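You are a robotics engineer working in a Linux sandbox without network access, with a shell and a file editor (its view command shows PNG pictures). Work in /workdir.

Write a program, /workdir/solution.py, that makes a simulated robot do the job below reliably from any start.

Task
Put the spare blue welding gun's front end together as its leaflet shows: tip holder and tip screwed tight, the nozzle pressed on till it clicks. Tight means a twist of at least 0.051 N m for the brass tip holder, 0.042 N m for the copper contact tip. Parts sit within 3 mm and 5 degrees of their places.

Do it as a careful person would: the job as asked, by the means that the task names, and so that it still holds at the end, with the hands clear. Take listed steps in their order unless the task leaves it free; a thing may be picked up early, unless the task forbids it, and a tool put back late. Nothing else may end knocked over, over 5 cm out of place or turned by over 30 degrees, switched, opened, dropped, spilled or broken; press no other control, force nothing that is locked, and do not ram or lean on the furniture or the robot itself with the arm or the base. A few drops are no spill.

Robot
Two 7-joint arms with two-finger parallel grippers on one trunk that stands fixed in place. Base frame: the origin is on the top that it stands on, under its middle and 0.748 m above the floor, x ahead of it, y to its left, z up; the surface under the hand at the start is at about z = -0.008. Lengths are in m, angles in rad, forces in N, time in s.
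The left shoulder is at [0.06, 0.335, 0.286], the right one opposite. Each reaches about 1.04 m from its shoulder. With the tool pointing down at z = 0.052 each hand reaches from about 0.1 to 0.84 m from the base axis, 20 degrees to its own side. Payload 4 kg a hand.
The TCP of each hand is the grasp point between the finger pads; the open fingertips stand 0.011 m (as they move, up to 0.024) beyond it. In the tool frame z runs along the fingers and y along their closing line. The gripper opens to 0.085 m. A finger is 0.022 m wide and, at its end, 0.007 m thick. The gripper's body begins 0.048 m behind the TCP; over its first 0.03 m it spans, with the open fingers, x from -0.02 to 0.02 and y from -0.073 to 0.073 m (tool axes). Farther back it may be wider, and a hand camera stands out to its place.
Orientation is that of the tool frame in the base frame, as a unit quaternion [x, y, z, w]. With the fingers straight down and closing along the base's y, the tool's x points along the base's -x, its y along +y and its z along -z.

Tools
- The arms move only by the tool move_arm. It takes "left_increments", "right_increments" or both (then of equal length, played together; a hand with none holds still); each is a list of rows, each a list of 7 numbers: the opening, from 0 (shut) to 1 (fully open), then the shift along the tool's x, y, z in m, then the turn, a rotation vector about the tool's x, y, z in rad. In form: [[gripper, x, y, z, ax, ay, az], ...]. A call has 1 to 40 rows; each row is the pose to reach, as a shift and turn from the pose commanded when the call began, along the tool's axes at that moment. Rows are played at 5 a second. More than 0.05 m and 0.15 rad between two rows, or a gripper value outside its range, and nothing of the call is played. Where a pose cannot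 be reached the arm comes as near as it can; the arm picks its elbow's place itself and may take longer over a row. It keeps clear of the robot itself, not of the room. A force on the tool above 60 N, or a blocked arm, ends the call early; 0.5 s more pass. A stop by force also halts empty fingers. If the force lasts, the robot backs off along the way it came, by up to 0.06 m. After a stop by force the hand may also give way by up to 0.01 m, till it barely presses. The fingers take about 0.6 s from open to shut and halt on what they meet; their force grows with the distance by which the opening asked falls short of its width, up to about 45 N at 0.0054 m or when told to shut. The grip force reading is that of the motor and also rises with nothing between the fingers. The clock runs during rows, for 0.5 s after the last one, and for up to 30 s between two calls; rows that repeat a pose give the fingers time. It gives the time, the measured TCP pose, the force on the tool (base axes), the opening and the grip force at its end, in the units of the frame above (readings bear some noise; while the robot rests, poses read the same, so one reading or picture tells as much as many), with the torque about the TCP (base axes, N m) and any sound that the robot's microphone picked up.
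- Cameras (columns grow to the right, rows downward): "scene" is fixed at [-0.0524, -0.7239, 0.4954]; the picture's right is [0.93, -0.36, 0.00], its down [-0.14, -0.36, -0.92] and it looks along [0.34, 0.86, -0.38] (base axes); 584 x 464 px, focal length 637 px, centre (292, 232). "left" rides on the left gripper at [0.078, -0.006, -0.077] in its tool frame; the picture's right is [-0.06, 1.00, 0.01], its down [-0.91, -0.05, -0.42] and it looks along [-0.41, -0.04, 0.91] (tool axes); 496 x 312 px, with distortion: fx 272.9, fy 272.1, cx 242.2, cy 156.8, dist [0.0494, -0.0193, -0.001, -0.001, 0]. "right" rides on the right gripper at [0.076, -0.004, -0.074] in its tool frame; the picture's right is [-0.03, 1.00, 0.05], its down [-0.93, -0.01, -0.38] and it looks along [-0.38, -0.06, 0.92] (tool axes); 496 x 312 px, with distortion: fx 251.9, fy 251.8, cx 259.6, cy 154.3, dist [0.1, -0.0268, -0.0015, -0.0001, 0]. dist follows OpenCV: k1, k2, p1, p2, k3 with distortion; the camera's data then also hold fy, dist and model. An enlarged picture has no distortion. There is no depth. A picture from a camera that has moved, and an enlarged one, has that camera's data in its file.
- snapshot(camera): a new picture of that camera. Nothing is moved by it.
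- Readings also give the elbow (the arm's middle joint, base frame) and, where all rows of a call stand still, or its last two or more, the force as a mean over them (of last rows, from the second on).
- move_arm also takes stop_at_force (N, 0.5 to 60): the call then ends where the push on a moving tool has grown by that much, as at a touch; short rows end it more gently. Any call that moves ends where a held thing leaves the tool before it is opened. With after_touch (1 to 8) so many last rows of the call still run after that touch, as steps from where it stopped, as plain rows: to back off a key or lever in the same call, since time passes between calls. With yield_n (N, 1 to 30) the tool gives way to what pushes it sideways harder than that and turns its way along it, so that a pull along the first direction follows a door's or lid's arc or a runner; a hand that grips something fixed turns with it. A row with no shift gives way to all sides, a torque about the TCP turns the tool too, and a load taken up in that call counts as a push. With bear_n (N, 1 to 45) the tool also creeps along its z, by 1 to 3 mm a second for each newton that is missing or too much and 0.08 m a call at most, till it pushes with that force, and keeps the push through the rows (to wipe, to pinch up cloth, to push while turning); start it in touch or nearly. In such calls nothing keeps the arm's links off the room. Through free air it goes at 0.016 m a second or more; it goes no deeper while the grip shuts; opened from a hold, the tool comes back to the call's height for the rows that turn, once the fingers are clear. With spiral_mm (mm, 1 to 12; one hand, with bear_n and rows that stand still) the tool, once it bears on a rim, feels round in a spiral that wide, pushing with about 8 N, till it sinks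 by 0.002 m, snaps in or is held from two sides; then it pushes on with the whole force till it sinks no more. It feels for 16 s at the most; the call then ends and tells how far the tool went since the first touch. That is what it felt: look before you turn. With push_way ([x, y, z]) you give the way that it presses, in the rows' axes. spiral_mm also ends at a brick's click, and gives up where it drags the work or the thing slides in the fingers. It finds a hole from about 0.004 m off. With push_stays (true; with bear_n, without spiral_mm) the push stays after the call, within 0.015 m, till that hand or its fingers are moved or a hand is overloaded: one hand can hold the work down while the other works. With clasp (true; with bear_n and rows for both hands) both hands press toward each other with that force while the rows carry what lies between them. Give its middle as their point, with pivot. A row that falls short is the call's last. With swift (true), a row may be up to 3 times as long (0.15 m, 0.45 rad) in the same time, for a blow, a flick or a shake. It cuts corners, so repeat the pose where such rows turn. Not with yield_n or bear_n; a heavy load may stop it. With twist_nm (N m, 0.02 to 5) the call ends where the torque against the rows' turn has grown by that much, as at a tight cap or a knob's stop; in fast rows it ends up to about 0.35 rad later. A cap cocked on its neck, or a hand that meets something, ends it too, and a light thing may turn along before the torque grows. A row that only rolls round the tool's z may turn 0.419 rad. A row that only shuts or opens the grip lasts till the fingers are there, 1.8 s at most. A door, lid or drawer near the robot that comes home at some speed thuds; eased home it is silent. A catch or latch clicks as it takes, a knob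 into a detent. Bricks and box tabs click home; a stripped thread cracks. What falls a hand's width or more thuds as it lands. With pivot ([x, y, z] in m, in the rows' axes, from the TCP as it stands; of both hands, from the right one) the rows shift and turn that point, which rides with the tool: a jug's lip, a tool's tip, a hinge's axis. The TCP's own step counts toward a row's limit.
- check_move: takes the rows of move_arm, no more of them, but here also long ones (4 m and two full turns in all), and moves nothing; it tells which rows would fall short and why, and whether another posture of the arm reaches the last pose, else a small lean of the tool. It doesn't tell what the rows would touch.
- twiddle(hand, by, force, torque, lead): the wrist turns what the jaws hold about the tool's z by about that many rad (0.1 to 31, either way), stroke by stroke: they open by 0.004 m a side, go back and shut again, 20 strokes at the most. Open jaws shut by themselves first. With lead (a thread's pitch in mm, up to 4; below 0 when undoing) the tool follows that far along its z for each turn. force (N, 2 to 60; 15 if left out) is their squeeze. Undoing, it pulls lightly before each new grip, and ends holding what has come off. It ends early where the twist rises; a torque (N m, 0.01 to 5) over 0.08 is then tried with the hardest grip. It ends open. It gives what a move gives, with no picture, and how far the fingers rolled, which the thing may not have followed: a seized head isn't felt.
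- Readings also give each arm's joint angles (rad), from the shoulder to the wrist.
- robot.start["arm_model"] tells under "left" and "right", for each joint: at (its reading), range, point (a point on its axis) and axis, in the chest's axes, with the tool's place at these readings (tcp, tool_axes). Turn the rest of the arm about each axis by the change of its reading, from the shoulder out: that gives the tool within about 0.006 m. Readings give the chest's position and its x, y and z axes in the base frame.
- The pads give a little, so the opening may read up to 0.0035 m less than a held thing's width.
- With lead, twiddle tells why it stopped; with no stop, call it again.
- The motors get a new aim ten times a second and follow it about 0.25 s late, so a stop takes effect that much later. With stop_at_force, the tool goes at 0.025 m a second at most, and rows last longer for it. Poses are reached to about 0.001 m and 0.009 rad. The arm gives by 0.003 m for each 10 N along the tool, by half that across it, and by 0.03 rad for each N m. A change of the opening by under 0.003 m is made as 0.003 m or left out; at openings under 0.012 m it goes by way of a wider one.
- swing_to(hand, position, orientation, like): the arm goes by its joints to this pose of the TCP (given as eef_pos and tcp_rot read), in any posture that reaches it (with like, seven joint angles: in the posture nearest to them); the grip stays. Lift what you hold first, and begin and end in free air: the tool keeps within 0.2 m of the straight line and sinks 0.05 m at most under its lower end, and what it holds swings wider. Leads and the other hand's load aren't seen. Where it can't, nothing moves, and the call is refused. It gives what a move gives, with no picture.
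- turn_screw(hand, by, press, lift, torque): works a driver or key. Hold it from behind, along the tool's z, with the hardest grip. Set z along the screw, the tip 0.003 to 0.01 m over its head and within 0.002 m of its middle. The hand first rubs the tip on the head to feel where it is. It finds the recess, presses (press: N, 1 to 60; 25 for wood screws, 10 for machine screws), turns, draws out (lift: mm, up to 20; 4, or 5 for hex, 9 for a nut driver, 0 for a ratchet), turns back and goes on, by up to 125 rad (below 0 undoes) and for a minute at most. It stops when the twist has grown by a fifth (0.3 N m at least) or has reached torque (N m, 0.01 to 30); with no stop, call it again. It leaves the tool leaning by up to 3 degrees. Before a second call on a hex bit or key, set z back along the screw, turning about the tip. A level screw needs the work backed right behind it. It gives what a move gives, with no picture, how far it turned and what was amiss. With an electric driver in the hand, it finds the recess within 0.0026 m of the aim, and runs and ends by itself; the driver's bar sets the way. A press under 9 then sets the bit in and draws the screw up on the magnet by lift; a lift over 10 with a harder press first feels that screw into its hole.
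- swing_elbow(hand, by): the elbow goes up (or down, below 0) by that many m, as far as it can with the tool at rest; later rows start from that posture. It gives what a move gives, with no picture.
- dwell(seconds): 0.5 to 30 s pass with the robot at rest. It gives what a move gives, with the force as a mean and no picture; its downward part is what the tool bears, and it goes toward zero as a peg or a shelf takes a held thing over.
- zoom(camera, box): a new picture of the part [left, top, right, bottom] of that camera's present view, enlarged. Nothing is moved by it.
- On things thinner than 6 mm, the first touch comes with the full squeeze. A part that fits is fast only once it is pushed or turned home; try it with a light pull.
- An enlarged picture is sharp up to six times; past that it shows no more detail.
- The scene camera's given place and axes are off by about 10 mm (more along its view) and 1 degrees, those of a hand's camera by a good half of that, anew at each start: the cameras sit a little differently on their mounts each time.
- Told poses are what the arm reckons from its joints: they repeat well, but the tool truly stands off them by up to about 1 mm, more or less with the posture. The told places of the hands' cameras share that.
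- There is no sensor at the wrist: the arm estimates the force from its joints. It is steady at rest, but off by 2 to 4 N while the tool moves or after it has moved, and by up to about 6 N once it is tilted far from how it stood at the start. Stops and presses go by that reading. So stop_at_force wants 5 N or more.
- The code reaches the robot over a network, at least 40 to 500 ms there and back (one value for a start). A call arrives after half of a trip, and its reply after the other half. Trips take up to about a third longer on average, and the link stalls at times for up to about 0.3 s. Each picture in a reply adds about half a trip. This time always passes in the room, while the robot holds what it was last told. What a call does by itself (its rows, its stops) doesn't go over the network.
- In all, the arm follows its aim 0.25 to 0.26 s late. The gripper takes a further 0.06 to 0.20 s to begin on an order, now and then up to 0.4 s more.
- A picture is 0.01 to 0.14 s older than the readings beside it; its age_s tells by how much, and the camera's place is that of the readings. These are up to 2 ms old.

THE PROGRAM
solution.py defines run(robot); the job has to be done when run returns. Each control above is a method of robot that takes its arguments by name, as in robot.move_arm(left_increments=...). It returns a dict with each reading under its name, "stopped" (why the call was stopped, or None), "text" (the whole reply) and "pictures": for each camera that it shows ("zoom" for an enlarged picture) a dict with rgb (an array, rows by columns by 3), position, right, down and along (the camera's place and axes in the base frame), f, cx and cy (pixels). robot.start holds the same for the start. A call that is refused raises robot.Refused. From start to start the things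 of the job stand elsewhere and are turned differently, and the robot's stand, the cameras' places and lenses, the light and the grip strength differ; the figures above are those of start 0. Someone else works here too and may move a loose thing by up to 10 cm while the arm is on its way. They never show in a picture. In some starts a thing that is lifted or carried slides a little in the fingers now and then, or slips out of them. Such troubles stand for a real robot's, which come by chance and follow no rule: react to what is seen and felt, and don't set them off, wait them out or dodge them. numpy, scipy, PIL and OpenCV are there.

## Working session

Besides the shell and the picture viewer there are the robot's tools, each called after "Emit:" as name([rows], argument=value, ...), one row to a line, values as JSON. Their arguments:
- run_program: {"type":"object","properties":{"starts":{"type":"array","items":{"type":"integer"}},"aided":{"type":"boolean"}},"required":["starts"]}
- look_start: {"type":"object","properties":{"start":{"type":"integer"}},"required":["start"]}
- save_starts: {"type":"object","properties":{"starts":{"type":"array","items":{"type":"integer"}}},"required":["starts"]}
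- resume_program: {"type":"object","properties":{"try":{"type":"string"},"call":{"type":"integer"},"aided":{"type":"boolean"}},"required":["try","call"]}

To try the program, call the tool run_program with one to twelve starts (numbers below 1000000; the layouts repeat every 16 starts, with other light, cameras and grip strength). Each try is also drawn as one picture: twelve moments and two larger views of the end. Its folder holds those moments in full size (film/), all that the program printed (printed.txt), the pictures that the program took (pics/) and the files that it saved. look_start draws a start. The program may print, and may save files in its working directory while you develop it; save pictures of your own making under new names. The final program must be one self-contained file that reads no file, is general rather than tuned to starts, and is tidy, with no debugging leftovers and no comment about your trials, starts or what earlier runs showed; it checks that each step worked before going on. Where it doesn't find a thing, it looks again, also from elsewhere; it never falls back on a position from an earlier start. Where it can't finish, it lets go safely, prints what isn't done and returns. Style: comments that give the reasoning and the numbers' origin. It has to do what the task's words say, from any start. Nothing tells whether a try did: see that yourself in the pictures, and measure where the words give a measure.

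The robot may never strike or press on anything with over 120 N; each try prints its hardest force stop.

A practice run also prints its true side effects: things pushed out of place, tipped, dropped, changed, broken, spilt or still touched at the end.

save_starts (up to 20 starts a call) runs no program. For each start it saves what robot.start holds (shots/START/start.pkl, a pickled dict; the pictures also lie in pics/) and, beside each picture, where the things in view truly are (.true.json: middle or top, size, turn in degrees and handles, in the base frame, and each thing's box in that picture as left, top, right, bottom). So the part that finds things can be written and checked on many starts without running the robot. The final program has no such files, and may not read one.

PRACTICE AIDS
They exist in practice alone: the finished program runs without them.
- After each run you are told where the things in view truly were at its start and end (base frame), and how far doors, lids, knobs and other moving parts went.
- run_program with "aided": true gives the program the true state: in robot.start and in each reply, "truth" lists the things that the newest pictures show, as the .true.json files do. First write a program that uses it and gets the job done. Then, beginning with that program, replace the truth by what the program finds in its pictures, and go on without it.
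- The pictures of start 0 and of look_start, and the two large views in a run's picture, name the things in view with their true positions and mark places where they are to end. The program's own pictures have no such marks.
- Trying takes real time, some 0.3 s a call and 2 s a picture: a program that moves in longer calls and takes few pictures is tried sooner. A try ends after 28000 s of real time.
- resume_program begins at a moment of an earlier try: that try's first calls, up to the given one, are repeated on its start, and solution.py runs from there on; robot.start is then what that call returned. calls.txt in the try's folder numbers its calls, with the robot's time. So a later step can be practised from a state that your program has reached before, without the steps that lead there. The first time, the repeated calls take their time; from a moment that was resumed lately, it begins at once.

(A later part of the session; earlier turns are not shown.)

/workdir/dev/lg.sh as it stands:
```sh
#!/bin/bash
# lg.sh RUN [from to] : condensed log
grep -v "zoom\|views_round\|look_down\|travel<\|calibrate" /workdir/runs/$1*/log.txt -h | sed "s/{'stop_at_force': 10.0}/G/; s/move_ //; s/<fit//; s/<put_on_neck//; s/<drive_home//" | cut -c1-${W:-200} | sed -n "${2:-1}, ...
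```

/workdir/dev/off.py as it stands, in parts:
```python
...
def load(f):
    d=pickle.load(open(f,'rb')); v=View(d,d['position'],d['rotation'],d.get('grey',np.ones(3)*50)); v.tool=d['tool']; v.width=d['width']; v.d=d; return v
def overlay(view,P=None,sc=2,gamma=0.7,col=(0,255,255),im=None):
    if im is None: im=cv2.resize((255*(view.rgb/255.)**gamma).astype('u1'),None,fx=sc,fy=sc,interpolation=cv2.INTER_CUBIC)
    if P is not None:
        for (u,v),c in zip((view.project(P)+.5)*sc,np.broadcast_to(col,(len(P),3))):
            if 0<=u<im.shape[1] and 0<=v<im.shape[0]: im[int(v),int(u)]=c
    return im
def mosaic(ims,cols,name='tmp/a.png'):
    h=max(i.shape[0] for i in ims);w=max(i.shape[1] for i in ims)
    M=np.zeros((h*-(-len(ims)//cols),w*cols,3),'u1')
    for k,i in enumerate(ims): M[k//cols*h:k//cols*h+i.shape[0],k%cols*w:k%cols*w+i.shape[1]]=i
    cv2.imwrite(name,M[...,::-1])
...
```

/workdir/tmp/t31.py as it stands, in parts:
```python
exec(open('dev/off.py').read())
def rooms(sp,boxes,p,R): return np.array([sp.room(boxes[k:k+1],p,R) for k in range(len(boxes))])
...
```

Emit:
run_program(starts=[48,52,53,54,55,56,58,60,61,63], aided=true)

```text
start 48: the program ran to its end; ended at 1165 s after 709 calls; force stops 0; side effects: none; picture: runs/026_start48/film.png
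truly, at the start (base frame, m): black heat shield middle [0.387, -0.037, 0.013], turned 73.0 degrees; red insulator middle [0.224, -0.095, -0.002], turned 117.0 degrees; nozzle spring middle [0.193, -0.014, -0.001], turned 146.0 degrees; white gas diffuser middle [0.433, -0.125, 0.002], turned -10.0 degrees; brass tip holder middle [0.303, -0.12, 0.014], turned 37.0 degrees; copper contact tip middle [0.327, -0.152, 0.014], turned -84.0 degrees; gas nozzle middle [0.372, -0.098, 0.046], turned 149.0 degrees; welding gun leaflet middle [0.586, 0.111, 0.135], turned -83.0 degrees; long steel rib middle [0.376, -0.325, 0.024], turned -84.0 degrees; long steel rib middle [0.341, -0.329, 0.024], turned -84.0 degrees; long steel rib middle [0.305, -0.333, 0.024], turned -84.0 degrees; long steel rib middle [0.269, -0.337, 0.024], turned -84.0 degrees; black leg insert middle [0.472, -0.185, 0.002], turned -117.0 degrees; black leg insert middle [0.511, -0.266, 0.002], turned -54.0 degrees; hand guard middle [0.313, 0.289, -0.002], turned -85.0 degrees; black leg insert middle [0.461, -0.343, 0.002], turned -83.0 degrees
truly, at the end (base frame, m): black heat shield middle [0.279, 0.034, 0.112], turned 75.0 degrees; red insulator middle [0.279, 0.034, 0.125], turned 57.0 degrees; nozzle spring middle [0.279, 0.034, 0.138], turned 42.0 degrees; white gas diffuser middle [0.433, -0.125, 0.002], turned -10.0 degrees; brass tip holder middle [0.469, 0.149, 0.006], turned -66.0 degrees; copper contact tip middle [0.328, -0.152, 0.014], turned -84.0 degrees; gas nozzle middle [0.372, -0.098, 0.046], turned 149.0 degrees; rusty dumbbell disc middle [0.219, 0.597, 0.008], turned -129.0 degrees; slotted steel plate middle [0.349, -0.621, -0.005], turned -82.0 degrees; dumbbell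 grip middle [0.269, 0.43, 0.048], turned -44.0 degrees
heat shield: in place
insulator: in place
spring: it is no longer where it was seen
spring: in place
tip holder: it slipped out of the fingers
tip holder: it is no longer where it was seen
tip holder: it is no longer where it was seen
tip holder: it is no longer where it was seen
tip holder: it is no longer where it was seen
tip holder: it is nowhere to be seen
tip holder: it is no longer where it was seen
tip holder: it is no longer where it was seen
tip holder: it is no longer where it was seen
tip holder: it is no longer where it was seen
tip holder: it is no longer where it was seen
Stopped: the tip holder could not be fitted. Not done: tip holder, diffuser, contact tip, nozzle.
cpu 191 pics 296

start 52: the program ran to its end; ended at 1006 s after 496 calls; force stops 0; side effects: none; picture: runs/026_start52/film.png
truly, at the start (base frame, m): black heat shield middle [0.121, -0.01, 0.005], turned -160.0 degrees; red insulator middle [0.141, 0.055, 0.004], turned -94.0 degrees; nozzle spring middle [0.346, 0.014, 0.018], turned -98.0 degrees; white gas diffuser middle [0.1, -0.089, 0.008], turned 90.0 degrees; brass tip holder middle [0.294, -0.027, 0.019], turned 88.0 degrees; copper contact tip middle [0.327, -0.086, 0.02], turned -65.0 degrees; gas nozzle middle [0.36, -0.043, 0.051], turned 122.0 degrees; welding gun leaflet middle [0.543, -0.005, 0.138], turned -93.0 degrees; black leg insert middle [0.338, -0.168, 0.007], turned -103.0 degrees; black leg insert middle [0.375, -0.277, 0.007], turned -71.0 degrees; gun parts board middle [0.306, -0.041, 0.013], turned -65.0 degrees; black leg insert middle [0.386, -0.346, 0.007], turned -66.0 degrees; hand guard middle [0.262, 0.31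, 0.003], turned -93.0 degrees; long steel rib middle [0.247, -0.318, 0.026], turned -89.0 degrees; thick brass washer middle [0.193, 0.274, 0.002], turned -93.0 degrees; long steel rib middle [0.215, -0.319, 0.026], turned -89.0 degrees
truly, at the end (base frame, m): black heat shield middle [0.232, 0.058, 0.118], turned 145.0 degrees; red insulator middle [0.232, 0.058, 0.131], turned 159.0 degrees; nozzle spring middle [0.232, 0.058, 0.143], turned -156.0 degrees; white gas diffuser middle [0.1, -0.089, 0.008], turned 90.0 degrees; brass tip holder middle [0.232, 0.058, 0.164], turned -107.0 degrees; copper contact tip middle [0.327, -0.086, 0.02], turned -65.0 degrees; gas nozzle middle [0.36, -0.043, 0.051], turned 122.0 degrees; gun parts board middle [0.305, -0.041, 0.013], turned -65.0 degrees; thick brass washer middle [0.193, 0.274, 0.002], turned -93.0 degrees; black leg insert middle [0.338, -0.168, 0.007], turned -103.0 degrees; hand guard middle [0.262, 0.31, 0.003], turned -93.0 degrees; welding gun leaflet middle [0.543, -0.005, 0.138], turned -93.0 degrees; black leg insert middle [0.375, -0.277, 0.007], turned -71.0 degrees; slotted steel plate middle [0.229, -0.611, 0.001], turned -92.0 degrees; long steel rib middle [0.247, -0.318, 0.026], turned -89.0 degrees; long steel rib middle [0.215, -0.319, 0.026], turned -89.0 degrees
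heat shield: it is no longer where it was seen
heat shield: in place
insulator: in place
spring: in place
tip holder: something is in the way of the fingers
tip holder: no grip bears a closer look
tip holder: it is nowhere to be seen
tip holder: the arm finds no way there
tip holder: the arm finds no way there
tip holder: the arm finds no way there
tip holder: the arm finds no way there
tip holder: the arm finds no way there
tip holder: the arm finds no way there
tip holder: the arm finds no way there
Stopped: the tip holder could not be fitted. Not done: tip holder, diffuser, contact tip, nozzle.
The hands could not be taken clear: the arm finds no way there.
cpu 119 pics 175

start 53: the program ran to its end; ended at 1079 s after 624 calls; force stops 0; side effects: none; picture: runs/026_start53/film.png
truly, at the start (base frame, m): black heat shield middle [0.256, 0.236, -0.001], turned -76.0 degrees; red insulator middle [0.154, 0.238, -0.002], turned -42.0 degrees; nozzle spring middle [0.107, 0.036, -0.002], turned -113.0 degrees; white gas diffuser middle [0.345, 0.042, 0.002], turned 35.0 degrees; brass tip holder middle [0.236, 0.124, 0.013], turned 33.0 degrees; copper contact tip middle [0.235, 0.051, 0.014], turned -89.0 degrees; gas nozzle middle [0.285, 0.103, 0.047], turned 9.0 degrees; black leg insert middle [0.411, 0.012, 0.001], turned -33.0 degrees; black leg insert middle [0.42, -0.078, 0.001], turned -71.0 degrees; long steel rib middle [0.288, -0.127, 0.022], turned -86.0 degrees; long steel rib middle [0.254, -0.129, 0.022], turned -86.0 degrees; gun parts board middle [0.234, 0.102, 0.007], turned -89.0 degrees; black leg insert middle [0.427, -0.149, 0.001], turned -67.0 degrees; long steel rib middle [0.219, -0.132, 0.022], turned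 -86.0 degrees; long rib comb middle [0.237, -0.13, 0.004], turned -86.0 degrees; long steel rib middle [0.185, -0.134, 0.022], turned -86.0 degrees
truly, at the end (base frame, m): black heat shield middle [0.204, 0.234, 0.115], turned -135.0 degrees; red insulator middle [0.081, 0.273, -0.002], turned 77.0 degrees; nozzle spring middle [0.107, 0.036, -0.002], turned -113.0 degrees; brass tip holder middle [0.236, 0.124, 0.013], turned 33.0 degrees; copper contact tip middle [0.235, 0.051, 0.014], turned -89.0 degrees; gas nozzle middle [0.285, 0.103, 0.047], turned 9.0 degrees; dumbbell leaflet middle [0.463, 0.794, 0.124], turned -73.0 degrees; hand guard middle [0.223, 0.566, -0.003], turned -65.0 degrees
heat shield: in place
insulator: it slipped out of the fingers
insulator: there is no room for the fingers round it
insulator: there is no room for the fingers round it
insulator: it is nowhere to be seen
insulator: there is no room for the fingers round it
insulator: there is no room for the fingers round it
insulator: it is nowhere to be seen
insulator: there is no room for the fingers round it
insulator: there is no room for the fingers round it
insulator: it is nowhere to be seen
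insulator: there is no room for the fingers round it
insulator: there is no room for the fingers round it
Stopped: the insulator could not be fitted. Not done: insulator, spring, tip holder, diffuser, contact tip, nozzle.
cpu 223 pics 253

start 54: the program ran to its end; ended at 901 s after 398 calls; force stops 0; side effects: none; picture: runs/026_start54/film.png
truly, at the start (base frame, m): black heat shield middle [0.199, 0.246, -0.001], turned 109.0 degrees; red insulator middle [0.148, 0.119, -0.002], turned -163.0 degrees; nozzle spring middle [0.395, 0.208, -0.001], turned 169.0 degrees; white gas diffuser middle [0.152, 0.26, 0.002], turned -91.0 degrees; brass tip holder middle [0.278, 0.133, 0.02], turned -15.0 degrees; copper contact tip middle [0.272, 0.105, 0.014], turned -84.0 degrees; gas nozzle middle [0.315, 0.159, 0.046], turned -127.0 degrees; long steel rib middle [0.335, -0.066, 0.024], turned -84.0 degrees; long steel rib middle [0.3, -0.07, 0.024], turned -84.0 degrees; black leg insert middle [0.446, 0.051, 0.002], turned -60.0 degrees; long steel rib middle [0.264, -0.074, 0.024], turned -84.0 degrees; black leg insert middle [0.475, -0.033, 0.002], turned -92.0 degrees; black leg insert middle [0.415, -0.096, 0.002], turned -84.0 degrees; long steel rib middle [0.229, -0.077, 0.024], turned -84.0 degrees; long rib comb middle [0.282, -0.072, 0.005], turned -84.0 degrees; welding gun leaflet middle [0.566, 0.369, 0.116], turned -85.0 degrees
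truly, at the end (base frame, m): black heat shield middle [0.238, 0.294, 0.112], turned 80.0 degrees; nozzle spring middle [0.238, 0.294, 0.137], turned -175.0 degrees; white gas diffuser middle [0.238, 0.294, 0.158], turned -27.0 degrees; brass tip holder middle [0.238, 0.294, 0.158], turned -178.0 degrees; copper contact tip middle [0.238, 0.294, 0.181], turned 124.0 degrees; gas nozzle middle [0.238, 0.294, 0.159], turned -108.0 degrees; dumbbell grip middle [0.161, 0.721, 0.044], turned -97.0 degrees; hand guard middle [0.272, 0.654, -0.002], turned -95.0 degrees
heat shield: in place
insulator: in place
spring: in place
tip holder: in place
diffuser: in place
contact tip: in place
nozzle: in place
cpu 69 pics 131

start 55: the program ran to its end; ended at 828 s after 381 calls; force stops 0; side effects: none; picture: runs/026_start55/film.png
truly, at the start (base frame, m): black heat shield middle [0.233, -0.057, 0.017], turned 34.0 degrees; red insulator middle [0.219, 0.016, 0.001], turned 158.0 degrees; nozzle spring middle [0.339, -0.035, 0.016], turned 120.0 degrees; white gas diffuser middle [0.258, 0.01, 0.004], turned -8.0 degrees; brass tip holder middle [0.267, -0.088, 0.024], turned 111.0 degrees; copper contact tip middle [0.264, -0.14, 0.018], turned -94.0 degrees; gas nozzle middle [0.32, -0.091, 0.052], turned 118.0 degrees; black leg insert middle [0.387, -0.217, 0.005], turned -120.0 degrees; black leg insert middle [0.364, -0.293, 0.005], turned -94.0 degrees; long steel rib middle [0.286, -0.321, 0.027], turned -94.0 degrees; welding gun leaflet middle [0.546, 0.053, 0.135], turned -86.0 degrees; long steel rib middle [0.25, -0.319, 0.027], turned -94.0 degrees; black leg insert middle [0.359, -0.364, 0.005], turned -94.0 degrees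; long steel rib middle [0.213, -0.316, 0.027], turned -94.0 degrees; gun parts board middle [0.267, -0.088, 0.01], turned -94.0 degrees; long rib comb middle [0.232, -0.318, 0.007], turned -94.0 degrees
truly, at the end (base frame, m): black heat shield middle [0.251, 0.045, 0.122], turned 48.0 degrees; nozzle spring middle [0.251, 0.045, 0.149], turned 136.0 degrees; white gas diffuser middle [0.251, 0.046, 0.172], turned -172.0 degrees; brass tip holder middle [0.251, 0.045, 0.172], turned -95.0 degrees; copper contact tip middle [0.251, 0.045, 0.196], turned 47.0 degrees; gas nozzle middle [0.251, 0.045, 0.172], turned 111.0 degrees; rusty dumbbell disc middle [0.205, 0.612, 0.009], turned -111.0 degrees; slotted steel plate middle [0.225, -0.635, -0.002], turned -96.0 degrees; dumbbell grip middle [0.341, 0.452, 0.051], turned -76.0 degrees; welding table leaflet middle [0.522, -0.62, 0.135], turned -93.0 degrees
heat shield: in place
insulator: in place
spring: in place
tip holder: in place
diffuser: in place
contact tip: in place
nozzle: in place
cpu 64 pics 123

start 56: the program ran to its end; ended at 986 s after 428 calls; force stops 0; side effects: none; picture: runs/026_start56/film.png
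truly, at the start (base frame, m): black heat shield middle [0.481, 0.028, 0.009], turned -87.0 degrees; red insulator middle [0.274, 0.251, 0.003], turned 80.0 degrees; nozzle spring middle [0.244, 0.056, 0.003], turned 69.0 degrees; white gas diffuser middle [0.381, 0.208, 0.007], turned -1.0 degrees; brass tip holder middle [0.377, 0.087, 0.024], turned 146.0 degrees; copper contact tip middle [0.391, 0.047, 0.019], turned -93.0 degrees; gas nozzle middle [0.442, 0.093, 0.05], turned -149.0 degrees; long steel rib middle [0.277, -0.089, 0.027], turned -40.0 degrees; black leg insert middle [0.445, -0.025, 0.006], turned -96.0 degrees; gun parts board middle [0.394, 0.095, 0.011], turned -93.0 degrees; long steel rib middle [0.255, -0.115, 0.027], turned -40.0 degrees; black leg insert middle [0.458, -0.097, 0.006], turned -75.0 degrees; long steel rib middle [0.233, -0.141, 0.027], turned -40.0 degrees; hand guard middle [0.415, 0.449, 0.003], turned -43.0 degrees; black leg insert middle [0.473, -0.165, 0.006], turned -68.0 degrees; long rib comb middle [0.244, -0.128, 0.009], turned -40.0 degrees
truly, at the end (base frame, m): black heat shield middle [0.338, 0.251, 0.115], turned -36.0 degrees; red insulator middle [0.338, 0.251, 0.128], turned 92.0 degrees; white gas diffuser middle [0.338, 0.251, 0.161], turned -15.0 degrees; brass tip holder middle [0.338, 0.251, 0.161], turned -163.0 degrees; copper contact tip middle [0.338, 0.251, 0.183], turned -7.0 degrees; gas nozzle middle [0.339, 0.251, 0.161], turned -137.0 degrees; dumbbell grip middle [0.376, 0.604, 0.052], turned -95.0 degrees; timing sprocket middle [0.298, 0.583, 0.009], turned -114.0 degrees
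heat shield: in place
insulator: in place
spring: in place
tip holder: it is no longer where it was seen
tip holder: in place
diffuser: in place
contact tip: in place
nozzle: in place
cpu 73 pics 139

start 58: the program ran to its end; ended at 1407 s after 934 calls; force stops 0; side effects: none; picture: runs/026_start58/film.png
truly, at the start (base frame, m): red insulator middle [0.309, 0.272, 0.0], turned -8.0 degrees; nozzle spring middle [0.181, 0.213, 0.001], turned -107.0 degrees; white gas diffuser middle [0.297, 0.318, 0.004], turned -83.0 degrees; brass tip holder middle [0.285, 0.139, 0.021], turned 139.0 degrees; copper contact tip middle [0.294, 0.114, 0.016], turned -87.0 degrees; gas nozzle middle [0.323, 0.147, 0.045], turned -29.0 degrees; long steel rib middle [0.342, -0.057, 0.026], turned -84.0 degrees; long steel rib middle [0.308, -0.061, 0.026], turned -84.0 degrees; black leg insert middle [0.412, -0.023, 0.005], turned -73.0 degrees; long steel rib middle [0.273, -0.065, 0.026], turned -84.0 degrees; black leg insert middle [0.408, 0.057, 0.005], turned -84.0 degrees; long steel rib middle [0.238, -0.069, 0.026], turned -84.0 degrees; long rib comb middle [0.29, -0.063, 0.007], turned -84.0 degrees; black leg insert middle [0.476, -0.079, 0.005], turned -105.0 degrees; black leg insert middle [0.46, -0.15, 0.005], turned -62.0 degrees; gun parts board middle [0.291, 0.16, 0.009], turned -87.0 degrees
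truly, at the end (base frame, m): black heat shield middle [0.244, 0.306, 0.108], turned -26.0 degrees; red insulator middle [0.244, 0.306, 0.12], turned 95.0 degrees; nozzle spring middle [0.244, 0.306, 0.132], turned -51.0 degrees; white gas diffuser middle [0.244, 0.306, 0.152], turned -144.0 degrees; brass tip holder middle [0.244, 0.306, 0.152], turned 174.0 degrees; gas nozzle middle [0.323, 0.147, 0.045], turned -29.0 degrees; dumbbell grip middle [0.252, 0.723, 0.05], turned -90.0 degrees; hand guard middle [0.285, 0.634, 0.001], turned -131.0 degrees; timing sprocket middle [0.113, 0.584, 0.007], turned -54.0 degrees; timing sprocket middle [0.081, 0.687, 0.007], turned -60.0 degrees; hand guard middle [0.261, 0.534, 0.001], turned -44.0 degrees
heat shield: in place
insulator: in place
spring: in place
tip holder: something is in the way of the fingers
tip holder: in place
diffuser: in place
contact tip: there is no room for the fingers round it
contact tip: there is no room for the fingers round it
contact tip: it is nowhere to be seen
contact tip: there is no room for the fingers round it
contact tip: it is nowhere to be seen
contact tip: there is no room for the fingers round it
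contact tip: there is no room for the fingers round it
contact tip: it is nowhere to be seen
contact tip: there is no room for the fingers round it
contact tip: there is no room for the fingers round it
contact tip: it is nowhere to be seen
Stopped: the contact tip could not be fitted. Not done: contact tip, nozzle.
cpu 208 pics 342

start 60: the program ran to its end; ended at 914 s after 430 calls; force stops 0; side effects: none; picture: runs/026_start60/film.png
truly, at the start (base frame, m): black heat shield middle [0.409, -0.015, 0.007], turned -97.0 degrees; red insulator middle [0.18, -0.109, 0.021], turned -131.0 degrees; nozzle spring middle [0.328, -0.098, 0.007], turned 139.0 degrees; white gas diffuser middle [0.279, 0.012, 0.026], turned -3.0 degrees; brass tip holder middle [0.244, -0.057, 0.03], turned -108.0 degrees; copper contact tip middle [0.237, -0.095, 0.024], turned -98.0 degrees; gas nozzle middle [0.279, -0.066, 0.058], turned -158.0 degrees; black leg insert middle [0.398, -0.156, 0.01], turned -50.0 degrees; black leg insert middle [0.408, -0.267, 0.01], turned -91.0 degrees; long steel rib middle [0.332, -0.299, 0.032], turned -91.0 degrees; long steel rib middle [0.296, -0.299, 0.032], turned -91.0 degrees; black leg insert middle [0.407, -0.339, 0.01], turned -91.0 degrees; long steel rib middle [0.259, -0.298, 0.032], turned -91.0 degrees; long rib comb middle [0.277, -0.298, 0.013], turned -91.0 degrees; long steel rib middle [0.223, -0.297, 0.032], turned -91.0 degrees; welding gun leaflet middle [0.602, 0.11, 0.127], turned -86.0 degrees
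truly, at the end (base frame, m): black heat shield middle [0.28, 0.064, 0.131], turned -84.0 degrees; nozzle spring middle [0.28, 0.064, 0.159], turned -155.0 degrees; white gas diffuser middle [0.28, 0.064, 0.182], turned 12.0 degrees; brass tip holder middle [0.28, 0.064, 0.182], turned -21.0 degrees; copper contact tip middle [0.28, 0.064, 0.206], turned 156.0 degrees; gas nozzle middle [0.28, 0.064, 0.182], turned -144.0 degrees; dumbbell grip middle [0.321, 0.493, 0.053], turned -101.0 degrees; slotted steel plate middle [0.307, -0.584, 0.003], turned -91.0 degrees
heat shield: in place
insulator: in place
spring: in place
tip holder: it is no longer where it was seen
tip holder: in place
diffuser: in place
contact tip: in place
nozzle: in place
cpu 75 pics 137

start 61: the program ran to its end; ended at 875 s after 408 calls; force stops 0; side effects: none; picture: runs/026_start61/film.png
truly, at the start (base frame, m): black heat shield middle [0.132, -0.086, 0.005], turned -115.0 degrees; red insulator middle [0.194, 0.078, 0.004], turned 25.0 degrees; nozzle spring middle [0.374, -0.036, 0.004], turned 130.0 degrees; white gas diffuser middle [0.156, 0.026, 0.007], turned -99.0 degrees; brass tip holder middle [0.277, -0.029, 0.027], turned -4.0 degrees; copper contact tip middle [0.282, -0.066, 0.021], turned -91.0 degrees; gas nozzle middle [0.337, -0.013, 0.056], turned 179.0 degrees; welding gun leaflet middle [0.593, 0.177, 0.129], turned -87.0 degrees; gun parts board middle [0.283, -0.012, 0.013], turned -91.0 degrees; black leg insert middle [0.405, -0.13, 0.006], turned -63.0 degrees; long steel rib middle [0.297, -0.254, 0.026], turned -93.0 degrees; hand guard middle [0.333, 0.376, 0.003], turned -133.0 degrees; long steel rib middle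 [0.264, -0.252, 0.026], turned -93.0 degrees; black leg insert middle [0.405, -0.225, 0.006], turned -74.0 degrees; long steel rib middle [0.231, -0.25, 0.026], turned -93.0 degrees; long steel rib middle [0.199, -0.248, 0.026], turned -93.0 degrees
truly, at the end (base frame, m): black heat shield middle [0.264, 0.11, 0.128], turned -91.0 degrees; nozzle spring middle [0.264, 0.11, 0.156], turned -171.0 degrees; white gas diffuser middle [0.264, 0.111, 0.179], turned -9.0 degrees; brass tip holder middle [0.264, 0.11, 0.179], turned -119.0 degrees; copper contact tip middle [0.264, 0.11, 0.203], turned 71.0 degrees; gas nozzle middle [0.264, 0.111, 0.179], turned -163.0 degrees; rusty dumbbell disc middle [0.282, 0.687, 0.013], turned -96.0 degrees; dumbbell grip middle [0.36, 0.531, 0.047], turned -125.0 degrees; timing sprocket middle [0.184, 0.528, 0.01], turned -114.0 degrees; slotted steel plate middle [0.289, -0.553, 0.0], turned -99.0 degrees
heat shield: in place
insulator: it is no longer where it was seen
insulator: in place
spring: in place
tip holder: in place
diffuser: in place
contact tip: in place
nozzle: in place
cpu 69 pics 138

start 63: the program ran to its end; ended at 863 s after 412 calls; force stops 0; side effects: none; picture: runs/026_start63/film.png
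truly, at the start (base frame, m): black heat shield middle [0.143, -0.15, 0.006], turned 160.0 degrees; red insulator middle [0.376, -0.225, 0.005], turned -111.0 degrees; nozzle spring middle [0.351, -0.078, 0.006], turned 177.0 degrees; white gas diffuser middle [0.13, -0.198, 0.009], turned 11.0 degrees; brass tip holder middle [0.269, -0.186, 0.028], turned -110.0 degrees; copper contact tip middle [0.264, -0.222, 0.022], turned -95.0 degrees; gas nozzle middle [0.321, -0.175, 0.056], turned 171.0 degrees; welding gun leaflet middle [0.544, -0.02, 0.123], turned -92.0 degrees; black leg insert middle [0.407, -0.472, 0.008], turned -122.0 degrees; black leg insert middle [0.376, -0.356, 0.008], turned -74.0 degrees; black leg insert middle [0.349, -0.52, 0.008], turned -95.0 degrees; long steel rib middle [0.28, -0.404, 0.029], turned -95.0 degrees; black leg insert middle [0.435, -0.31, 0.008], turned -62.0 degrees; long steel rib middle [0.246, -0.401, 0.029], turned -95.0 degrees; welding table leaflet middle [0.523, -0.707, 0.123], turned -101.0 degrees; long steel rib middle [0.212, -0.398, 0.029], turned -95.0 degrees
truly, at the end (base frame, m): black heat shield middle [0.254, -0.037, 0.127], turned 178.0 degrees; white gas diffuser middle [0.254, -0.037, 0.176], turned -23.0 degrees; copper contact tip middle [0.254, -0.037, 0.2], turned -164.0 degrees; gas nozzle middle [0.254, -0.038, 0.177], turned 167.0 degrees; slotted steel plate middle [0.219, -0.691, 0.002], turned -82.0 degrees; welding table leaflet middle [0.523, -0.707, 0.123], turned -101.0 degrees
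heat shield: it is no longer where it was seen
heat shield: in place
insulator: in place
spring: in place
tip holder: in place
diffuser: in place
contact tip: in place
nozzle: in place
cpu 52 pics 135
```

```bash
cd /workdir; dev/lg.sh 026_start48 | grep -n "grasp tip holder" | head -2; dev/lg.sh 026_start48 | awk '/grasp tip holder/{f=1} f' | grep -v "# plan" | head -42 | cut -c1-190
```

```text
79:  # grasp tip holder left cost 4.3685 room 0.7099  w 0.0274 az -2.1541 lean 0.0 mid [10.  0. 22.] False
83:  # grasp tip holder left cost 4.6961 room 0.6992  w 0.0274 az -2.1356 lean 0.0 mid [ 2.  0. 26.] False
  # grasp tip holder left cost 4.3685 room 0.7099  w 0.0274 az -2.1541 lean 0.0 mid [10.  0. 22.] False
  # measure tip holder 0.5222 [-3. -2.  3.] [-0.8409  0.5253 -0.13  ] gap [-1.8 -0.4 -0.9] tilt 97
  # fitted gap [-1.8 -0.3 -1. ] tilt 97
  # grasp tip holder left cost 4.6961 room 0.6992  w 0.0274 az -2.1356 lean 0.0 mid [ 2.  0. 26.] False
249 397.7 l pick_up  [302.1, -118.2, 89.4] F [1.5, 1.3, 0.7] w 37.7  
250 400.7 l pick_up G [302.4, -118.6, 39.0] F [-0.1, 0.1, 1.6] w 37.7  
251 403.0 l pick_up  [302.5, -118.8, 39.2] F [-0.2, 0.1, 1.8] w 26.5  
  # hold tip holder 0.2109 0.2541 [-3.7696  0.      4.6682] 0.0 down [0.0018 0.001  1.    ] toolgap [1.2 1.  1. ] tilt 97
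253 405.0 l pick_up  [302.5, -118.5, 60.8] F [-0.8, -0.8, 0.3] w 26.5  
  # grasp tip holder left cost 0.9896 room 0.875  w 0.0125 az -0.5648 lean 0.3142 mid [ 5.63    0.     21.5296] True
  # TROUBLE tip holder it slipped out of the fingers
  # confirm tip holder 0 0.2822 0.951 [ 0.2645 -0.2192  0.0009] [-0.1967  0.9718 -0.13  ] gap [ 42.5 -91.2   0.9] tilt 97
  # confirm tip holder 0 0.1859 0.9967 [ 0.3023 -0.2142  0.0079] [-0.1198  0.9663 -0.228 ] gap [ 80.3 -86.2   7.9] tilt 97
  # confirm tip holder 0 0.0933 0.9991 [ 0.3223 -0.0359  0.0037] [-0.9578 -0.1097  0.2657] gap [100.3  92.1   3.7] tilt 97
  # confirm contact tip 0 0.7207 1.0 [ 0.3254 -0.1516  0.0142] [0. 0. 1.] gap [-2.6  0.4  0.2] tilt 0
  # confirm tip holder 0 0.301 0.9173 [ 0.2213 -0.1244  0.0001] [ 0.8303 -0.542  -0.13  ] gap [-0.7  3.6  0.1] tilt 97
  # confirm tip holder 0 0.0879 0.9981 [ 0.3592 -0.0073 -0.0012] [-0.1283  0.9832 -0.13  ] gap [137.2 120.7  -1.2] tilt 97
  # confirm tip holder 0 0.2225 1.0 [ 0.37   -0.2063 -0.0035] [-0.2508  0.7982 -0.5476] gap [148.  -78.3  -3.5] tilt 97
  # confirm contact tip 0 0.6203 0.8956 [ 0.3248 -0.1518  0.0124] [0. 0. 1.] gap [-3.2  0.2 -1.6] tilt 0
  # confirm nozzle 0 0.4559 0.8469 [ 0.3694 -0.0977  0.0436] [0. 0. 1.] gap [-2.6  0.3 -2.4] tilt 0
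  # confirm tip holder 0 0.6314 0.9949 [ 0.2197 -0.1278 -0.0007] [ 0.923  -0.3621 -0.13  ] gap [-2.3  0.2 -0.7] tilt 97
  # grasp tip holder left cost 1.6222 room 0.7314  w 0.0125 az -0.3739 lean -0.1396 mid [-3.7138  0.     21.0159] True
  # measure tip holder 0.5579 [ 1.  -0.4  0. ] [ 0.923  -0.3621 -0.13  ] gap [-1.3 -0.2 -0.7] tilt 97
  # fitted gap [-0.9 -0.3 -0.1] tilt 97
  # grasp tip holder left cost 1.6145 room 0.7482  w 0.0125 az -0.3822 lean -0.1396 mid [-3.7136 -0.     21.027 ] True
302 474.5 l pick_up  [233.5, -133.5, 69.3] F [0.3, 0.5, 0.3] w 27.2  
303 477.6 l pick_up G [226.6, -130.9, 20.1] F [0.7, -0.1, 0.6] w 27.2  
304 479.8 l pick_up  [226.6, -131.0, 20.2] F [0.7, -0.2, 0.7] w 12.9  
  # hold tip holder 0.4229 0.4253 [ 1.7746  0.     -1.7672] 0.05 down [ 0.1382 -0.0003  0.9904] toolgap [-0.2 -0.2  0.2] tilt 97
306 481.9 l pick_up  [227.0, -130.8, 42.0] F [-1.0, -0.2, -1.6] w 12.9  
  # neck 0.4712 0.3396 [ 0.4 -0.   1. ] [1.1806 3.4983 2.326 ]
  # hold tip holder 0.2534 0.429 [-2.8738 -0.      4.1354] -0.0 down [-0.9999 -0.0012  0.017 ] toolgap [ 2.2 -0.6 -1.9] tilt 3
  # slid toolgap [-0.6 -0.6  2.2] tilt 3
316 505.5 l put_on_neck  [293.8, 96.2, 186.7] F [-4.3, -2.1, 0.5] w 12.9  
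317 507.2 l put_on_neck  [285.2, 61.6, 186.6] F [-5.8, -3.4, 2.3] w 12.9  
318 509.1 l lower G [285.4, 61.8, 172.9] F [-4.1, -2.7, 1.4] w 12.9  
  # lowered tip holder short -0.2176 gap [-0.1 -2.4 -0.6] tilt 3
319 511.2 l release  [285.4, 61.8, 172.8] F [-4.0, -2.6, 1.0] w 22.8  {'heard': 'thud'}
320 512.7 l release  [285.6, 61.6, 199.7] F [-4.7, -2.5, -1.1] w 22.8  
326 526.7 l find_on_neck  [277.9, 34.2, 221.2] F [0.7, -0.3, 1.7] w 49.6  
  # on neck tip holder 0.1885 -0.1947 excess -5.3315 [0.     0.0998 0.995 ] gap [-190.5 -114.   147.8] tilt 180
  # confirm tip holder 0 0.1006 0.9946 [0.3072 0.0028 0.0014] [ 0.079  -0.9884 -0.13  ] gap [-161.8 -146.2   -4.6] tilt 180
```

```bash
cd /workdir && dev/lg.sh 026_start52 | awk '/grasp tip holder/{f=1} f' | grep -v "# plan\|# confirm" | head -52 | cut -c1-190; grep -B8 -m1 "finds no way" runs/026_start52/log.txt | cut -c1-150
```

```text
  # grasp tip holder right cost 3.2673 room 0.3287 TIGHT w 0.0126 az 2.7654 lean 0.1396 mid [ 3.6657 -0.4423 20.0079] True
  # measure tip holder 0.6092 [-1.6 -1.  -0.6] [ 0.9819 -0.1378 -0.13  ] gap [-0.3  0.2  0.3] tilt 97
  # fitted gap [-0.4  0.4  0.8] tilt 97
  # grasp tip holder right cost 1.7758 room 0.99 TIGHT w 0.0126 az 3.0123 lean 0.1396 mid [ 3.7231 -0.     20.0331] True
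242 416.3 r pick_up  [307.5, -28.0, 89.1] F [0.5, -1.4, 1.7] w 23.2  
243 419.7 r pick_up G [300.2, -28.0, 42.1] F [-1.1, -2.8, 7.3] w 23.2  
244 421.2 r pick_up  [307.4, -28.2, 88.7] F [0.3, -0.4, -1.5] w 23.2  
  # TROUBLE tip holder something is in the way of the fingers
  # grasp tip holder right cost 2.1301 room 1.0 TIGHT w 0.0126 az 2.7598 lean 0.1396 mid [ 3.6657 -0.4423 20.0079] True
  # measure tip holder 0.6112 [ 0.6  0.  -0.3] [ 0.9844 -0.1187 -0.13  ] gap [-0.3  0.2  0.6] tilt 97
  # fitted gap [-0.1  0.3  0.5] tilt 97
  # grasp tip holder left cost 5.2633 room 0.7229  w 0.0276 az 1.1807 lean 0.6632 mid [-8. -0. 24.] False
  # measure tip holder 0.5576 [ 0.4  1.  -2.4] [ 0.9834 -0.1268 -0.13  ] gap [ 0.3  1.3 -1.9] tilt 97
  # fitted gap [ 0.4  1.4 -2.3] tilt 97
  # grasp tip holder right cost 3.1887 room 0.6294 TIGHT w 0.0126 az 2.7481 lean 0.1396 mid [ 3.6655 -0.4427 22.0203] True
  # measure tip holder 0.6373 [-0.6 -1.   2.4] [ 0.9829 -0.1302 -0.13  ] gap [-0.2  0.4  0.1] tilt 97
  # fitted gap [-0.3  0.5  0.9] tilt 97
  # grasp tip holder left cost 5.2666 room 0.7213  w 0.0276 az 1.1814 lean 0.6632 mid [-8. -0. 24.] False
  # TROUBLE tip holder no grip bears a closer look
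  # TROUBLE tip holder it is nowhere to be seen
  # grasp tip holder left cost 5.3604 room 0.3607 TIGHT w 0.0276 az 1.4564 lean 0.8378 mid [-2.  0. 24.] False
  # measure tip holder 0.5596 [2.  0.4 0.3] [ 0.9819 -0.1378 -0.13  ] gap [0.8 0.4 0.6] tilt 97
  # fitted gap [0.7 0.3 1. ] tilt 97
  # grasp tip holder left cost 5.2489 room 0.3992 TIGHT w 0.0276 az 1.4442 lean 0.8378 mid [-2. -0. 25.] False
438 774.1 l pick_up  [287.8, -80.5, 71.8] F [-2.9, 0.2, -2.9] w 33.6  
439 777.3 l pick_up G [292.8, -43.8, 38.2] F [-4.2, 0.4, -1.4] w 33.6  
440 779.5 l pick_up  [292.9, -43.8, 38.5] F [-4.6, 0.4, -0.8] w 28.0  
  # hold tip holder 0.3516 0.3521 [ 0.8966  0.     -0.5645] 0.0 down [-0.7411  0.0005  0.6714] toolgap [ 0.9  0.  -0.5] tilt 96
442 781.6 l pick_up  [292.6, -43.9, 59.9] F [-1.9, -0.5, -2.4] w 28.0  
  # grasp tip holder left cost 0.9591 room 1.0  w 0.0126 az -1.6974 lean 0.1396 mid [ 5.7066 -0.     19.2399] True
447 809.3 l lower<set_down G [196.8, -102.3, 24.7] F [-1.9, -1.8, -1.7] w 28.0  
448 811.5 l release<set_down  [196.9, -102.3, 24.6] F [-1.7, -1.8, -1.7] w 37.9  
449 813.4 l release<set_down  [197.3, -102.0, 66.6] F [-4.1, -0.9, -1.4] w 37.9  
  # grasp tip holder left cost 0.9591 room 1.0  w 0.0126 az -1.6974 lean 0.1396 mid [ 5.7066 -0.     19.2399] True
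  # measure tip holder 0.5919 [-0.4 -0.6 -1.2] [ 0.1005  0.9864 -0.13  ] gap [0.6 0.4 0.7] tilt 97
  # fitted gap [0.5 0.5 0.7] tilt 97
  # grasp tip holder left cost 0.866 room 1.0  w 0.0126 az -1.673 lean 0.1396 mid [ 3.7228 -0.     20.0443] True
461 836.0 l pick_up  [180.6, -87.3, 74.3] F [-1.6, -2.5, -0.9] w 26.7  
462 839.1 l pick_up G [179.7, -94.4, 24.9] F [-1.2, -0.9, -1.4] w 26.7  
463 841.5 l pick_up  [179.8, -94.5, 25.1] F [-1.2, -1.6, -1.4] w 12.7  
  # hold tip holder 0.5839 0.5839 [-0.6927 -0.      0.7281] -0.0 down [-0.1399  0.0003  0.9902] toolgap [-0.5 -0.1 -0.8] tilt 97
465 843.7 l pick_up  [180.3, -94.3, 47.3] F [-2.1, -1.5, -3.8] w 12.7  
  # neck 0.313 0.3951 [ 0.6  0.6 -1. ] [ 0.5479  0.6201 -1.2318]
  # hold tip holder 0.5747 0.5732 [0.1973 0.     0.1535] 0.015 down [ 0.9997 -0.0027  0.0246] toolgap [ 0.5 -0.1 -1.3] tilt 1
477 862.9 l put_on_neck  [263.5, 113.6, 185.4] F [-2.4, -0.6, -2.4] w 12.7  
478 864.6 l put_on_neck  [241.7, 76.7, 185.6] F [-4.3, -1.1, -3.1] w 12.7  
479 866.6 l lower G [242.4, 76.6, 172.6] F [-0.2, -1.8, 3.0] w 12.7  
  # lowered tip holder short 0.0976 gap [ 0.5  1.3 -0.1] tilt 0
480 868.7 l release  [242.2, 76.3, 171.6] F [-1.6, -0.4, -1.3] w 23.2  
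481 870.5 l release  [242.1, 76.5, 202.0] F [-1.1, 0.1, -1.5] w 23.2  
484 876.7 l find_on_neck  [231.6, 58.4, 227.1] F [-3.5, 0.4, -2.0] w 50.0  
  # on neck tip holder 0.5076 0.199 excess 6.0 [0. 0. 1.] gap [ 0.7 -0.1  1.9] tilt 0
490 zoom l views_round<find_on_neck v175
  # on neck tip holder 0.5076 0.199 excess 6.0 [0. 0. 1.] gap [ 0.7 -0.1  1.9] tilt 0
491 885.0 move_ l drive_home<fit  [232.1, 57.8, 216.8] F [-1.7, 0.0, -0.3] w 26.0  
492 887.6 move_ l lower<drive_home {'stop_at_force': 10.0} [232.2, 57.8, 190.4] F [-2.9, 0.6, -2.0] w 26.0  
493 950.8 twidd l screw<drive_home {'by': 31, 'lead': 1.25, 'torque': 0.11} [232.5, 59.0, 188.2] F [-2.9, -2.7, -0.8] w 19.6  {'fingers rolled': 16.75
494 1002.2 twidd l screw<drive_home {'by': 31, 'lead': 1.25, 'torque': 0.11} [232.6, 58.7, 186.5] F [-2.7, -2.5, -0.1] w 19.2 the twist at the wrist r
495 1004.5 move_ l release<drive_home  [232.6, 58.7, 186.4] F [-2.6, -2.5, -0.1] w 29.3  
496 1006.3 move_ l release<drive_home  [231.9, 58.6, 224.3] F [-2.0, -1.6, -1.5] w 29.3  
  # TROUBLE tip holder the arm finds no way there
```

```bash
cd /workdir && dev/lg.sh 026_start53 | awk '/grasp insul/{f=1} f' | grep -v "# plan\|# confirm" | head -11 | cut -c1-190; grep -B6 -m1 "slipped" runs/026_start53/log.txt | cut -c1-170; echo; dev/lg.sh 026_start58 | awk '/grasp tip hol/{f=1} f' | grep -v "# plan" | head -16 | cut -c1-190; grep -B3 -m1 "no room" runs/026_start58/log.txt | cut -c1-170; echo; grep -h -B1 "# slid" runs/02*/log.txt | grep -v "^--" | cut -c1-170
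```

```text
  # grasp insulator right cost 3.3883 room 0.3157  w 0.0193 az 1.5708 lean 0.6632 mid [-10.  -0.  24.] True
  # measure insulator 0.7087 [ 0.  -1.4  1.2] [0. 0. 1.] gap [-0.5 -0.1  0.9] tilt 0
  # fitted gap [-0.6 -0.   1. ] tilt 0
  # grasp insulator right cost 2.9919 room 0.3243 TIGHT w 0.0193 az 1.4746 lean 0.6632 mid [-10.   0.  23.] True
165 321.1 r pick_up  [150.4, 200.5, 62.8] F [0.7, 1.7, 1.0] w 22.7  
166 324.4 r pick_up G [152.1, 231.4, 22.8] F [0.3, 0.4, 2.2] w 22.7  
167 326.7 r pick_up  [152.1, 231.5, 23.0] F [0.3, 0.3, 2.4] w 19.3  
  # hold insulator 0.5275 0.5269 [-0.0947 -0.      0.6029] -0.02 down [-0.617   0.001   0.7869] toolgap [ 0.6 -0.3 -0.8] tilt 0
169 328.9 r pick_up  [153.0, 231.7, 44.8] F [-0.5, 1.2, 1.4] w 19.3  
  # TROUBLE insulator it slipped out of the fingers
175 342.4 r find_on_neck  [204.2, 234.5, 210.8] F [0.0, 0.7, 0.6] w 50.4  
166 324.4 move_ r pick_up<fit {'stop_at_force': 10.0} [152.1, 231.4, 22.8] F [0.3, 0.4, 2.2] w 22.7  
167 326.7 move_ r pick_up<fit  [152.1, 231.5, 23.0] F [0.3, 0.3, 2.4] w 19.3  
168 zoom r sight_hold<measure_hold v57
  # hold insulator 0.5275 0.5269 [-0.0947 -0.      0.6029] -0.02 down [-0.617   0.001   0.7869] toolgap [ 0.6 -0.3 -0.8] tilt 0
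169 328.9 move_ r pick_up<fit  [153.0, 231.7, 44.8] F [-0.5, 1.2, 1.4] w 19.3  
170 331.6 move_ r travel<put_on_neck  [152.3, 232.1, 248.7] F [0.3, 2.5, 0.8] w 15.7 stopped in row 9 (right hand): the held thing left the tool; the commanded  {'heard':
  # TROUBLE insulator it slipped out of the fingers

  # grasp tip holder right cost 0.4863 room 0.8532  w 0.0119 az -0.2618 lean 0.0 mid [ 6.     -0.     18.6265] True
  # measure tip holder 0.4163 [ 2.4 -0.6  2.1] [0. 0. 1.] gap [0.8 0.6 0.1] tilt 0
  # fitted gap [0.8 0.3 0.6] tilt 0
  # grasp tip holder right cost 0.7677 room 0.8599  w 0.0119 az -0.1472 lean 0.0 mid [ 8.     -0.     22.6265] True
244 368.1 r pick_up  [277.7, 140.9, 94.7] F [-0.2, 0.4, 0.8] w 25.6  
245 371.1 r pick_up G [278.3, 141.8, 51.6] F [0.0, -1.0, 1.6] w 25.6 stopped in row 12 (right hand): the force on the tool changed by as much as 
246 372.3 r pick_up  [277.5, 140.4, 94.3] F [-1.4, -0.9, 0.5] w 25.6  
  # TROUBLE tip holder something is in the way of the fingers
  # confirm tip holder 0 0.4627 0.4677 [0.2629 0.1179 0.0202] [0. 0. 1.] gap [-1.1  0.9 -0.8] tilt 0
  # confirm diffuser 0 0.5962 1.0 [0.2966 0.3186 0.0054] [0. 0. 1.] gap [-0.4  0.6  1.4] tilt 0
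  # confirm contact tip 0 0.487 0.8792 [0.2927 0.1144 0.0144] [0. 0. 1.] gap [-1.3  0.4 -1.6] tilt 0
  # confirm nozzle 0 0.4582 0.6761 [0.3225 0.1475 0.0455] [0. 0. 1.] gap [-0.5  0.5  0.5] tilt 0
  # grasp tip holder right cost 0.2974 room 1.0  w 0.0119 az 0.5236 lean 0.0 mid [ 0.      0.     17.6265] True
  # measure tip holder 0.4751 [ 2.  -0.6  0.6] [0. 0. 1.] gap [ 0.9  0.3 -0.2] tilt 0
  # fitted gap [0.8 0.3 0. ] tilt 0
  # grasp tip holder right cost 0.2955 room 1.0  w 0.0119 az 0.567 lean 0.0 mid [-0.     -0.     17.6265] True
411 zoom l confirm<scan v130
  # confirm contact tip 0 0.4634 0.9153 [ 0.1547  0.3069 -0.0005] [-0.9135  0.4067  0.    ] gap [-1.3  1.9 -0.5] tilt 90
  # plan 15 False 2.3692
  # TROUBLE contact tip there is no room for the fingers round it

  # hold spring 0.3026 0.4417 [-3.   0.   5.5] 0.25
  # slid 0.3479 [ 0.   0.  -6.4]
  # hold spring 0.1644 0.534 [-0.  0. -1.] 0.2
  # slid 0.3265 [ 0.   0.  -7.4]
  # hold heat shield 0.0772 0.5981 [ 2.5 -0.   2. ] 0.0
  # slid 0.5609 [ 0.   0.  -3.6]
  # hold spring 0.2814 0.4973 [-3. -0.  2.] 0.15
  # slid 0.3219 [ 0.   0.  -3.4]
  # hold spring 0.2987 0.5131 [-1.5 -0.  -1. ] 0.3
  # slid 0.328 [ 0.   0.  -4.2]
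  # hold spring 0.2833 0.4841 [-3. -0.  3.] 0.1
  # slid 0.3017 [ 0.  0. -1.]
  # hold spring 0.2296 0.5676 [-1.  -0.  -1.5] 0.3
  # slid 0.3664 [ 0.   0.  -1.8]
  # hold spring 0.3112 0.4858 [-3. -0.  3.] 0.2
  # slid 0.3337 [ 0.   0.  -2.4]
  # hold spring 0.3047 0.5037 [-3. -0. -0.] 0.3
  # slid 0.3137 [ 0.   0.  -4.4]
  # hold contact tip 0.3014 0.4104 [-0.5 -0.   1.5] 0.0
  # slid 0.4045 [ 0.  0. -1.]
  # hold spring 0.1758 0.3666 [-3. -0.  4.] 0.2
  # slid 0.2978 [  0.   0. -13.]
  # hold tip holder 0.2534 0.429 [-2.8738 -0.      4.1354] -0.0 down [-0.9999 -0.0012  0.017 ] toolgap [ 2.2 -0.6 -1.9] tilt 3
  # slid toolgap [-0.6 -0.6  2.2] tilt 3
  # hold tip holder -0.0122 0.0044 [1.6102 0.     3.6027] -0.2 down [-0.0019 -0.0007  1.    ] toolgap [ 0.5  0.4 -0.3] tilt 0
  # slid toolgap [2.1 0.4 3.3] tilt 0
  # hold tip holder 0.1719 0.4494 [-2.2737  0.     -2.7075] 0.185 down [-0.1986  0.0008  0.9801] toolgap [ 2.1 -0.5  2.5] tilt 11
  # slid toolgap [-0.2 -0.5 -0.2] tilt 11
  # hold tip holder 0.0059 0.0172 [ 2.5535  0.     -5.6894] -0.065 down [0.0022 0.0039 1.    ] toolgap [-0.3 -0.  -0.1] tilt 0
  # slid toolgap [ 2.3 -0.  -5.7] tilt 0
  # hold tip holder 0.1906 0.4514 [-4.0114  0.      7.1042] 0.065 down [-0.0654 -0.0014  0.9979] toolgap [ 2.6 -0.2 -5.6] tilt 4
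  # slid toolgap [-1.4 -0.2  1.5] tilt 4
  # hold diffuser 0.1216 0.2513 [-1.1253  0.     -0.7458] 0.03 down [ 0.4676 -0.0009  0.8839] toolgap [ 2.7  0.1 -1.3] tilt 89
  # slid toolgap [ 1.5  0.1 -2.1] tilt 89
  # hold contact tip 0.1918 0.2939 [-3.447  -0.      4.9133] 0.065 down [-0.0006  0.0019  1.    ] toolgap [ 0.5  0.1 -0.6] tilt 0
  # slid toolgap [-2.9  0.1  4.4] tilt 0
```

```bash
cd /workdir && for r in runs/026*; do grep -B2 -H "# slid" $r/log.txt | grep "zoom\|# hold" | sed 's/runs.026_//; s/.log.txt//' | cut -c1-100; done; grep "sight_hold" runs/026_start58/log.txt | tail -2;  grep "sight_hold" runs/026_start48/log.txt | tail -3
```

```text
start48-315 zoom l sight_hold<measure_hold v117
start48-  # hold tip holder 0.2534 0.429 [-2.8738 -0.      4.1354] -0.0 down [-0.9999 -0.0012  0.017
start54-232 zoom r sight_hold<measure_hold v85
start54-  # hold tip holder -0.0122 0.0044 [1.6102 0.     3.6027] -0.2 down [-0.0019 -0.0007  1.    
start54-242 zoom r sight_hold<measure_hold v89
start54-  # hold tip holder 0.1719 0.4494 [-2.2737  0.     -2.7075] 0.185 down [-0.1986  0.0008  0.9
start55-203 zoom l sight_hold<measure_hold v77
start55-  # hold tip holder 0.0059 0.0172 [ 2.5535  0.     -5.6894] -0.065 down [0.0022 0.0039 1.   
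start55-213 zoom l sight_hold<measure_hold v81
start55-  # hold tip holder 0.1906 0.4514 [-4.0114  0.      7.1042] 0.065 down [-0.0654 -0.0014  0.9
start55-259 zoom r sight_hold<measure_hold v91
start55-  # hold diffuser 0.1216 0.2513 [-1.1253  0.     -0.7458] 0.03 down [ 0.4676 -0.0009  0.8839
start58-373 zoom r sight_hold<measure_hold v118
start58-  # hold contact tip 0.1918 0.2939 [-3.447  -0.      4.9133] 0.065 down [-0.0006  0.0019  1.
373 zoom r sight_hold<measure_hold v118
384 zoom r sight_hold<measure_hold v122
252 zoom l sight_hold<measure_hold v88
305 zoom l sight_hold<measure_hold v114
315 zoom l sight_hold<measure_hold v117
```

```bash
cd /workdir && cat > tmp/t38.py <<'E'
exec(open('dev/off.py').read())
ims=[]
for a in sys.argv[1:]:
    r,n=a.split(':'); v=load(glob.glob(f'runs/{r}/v{int(n):03d}.pkl')[0]); im=overlay(v,sc=1.3)[:,120:520].copy(); cv2.putText(im,a,(2,12),0,.45,(255,255,0)); ims.append(im)
mosaic(ims,4)
E
python3 tmp/t38.py 026_start54:85 026_start54:89 026_start55:77 026_start55:81 026_start58:118 026_start58:122 026_start48:114 026_start48:117
```

```text
(no output)
```

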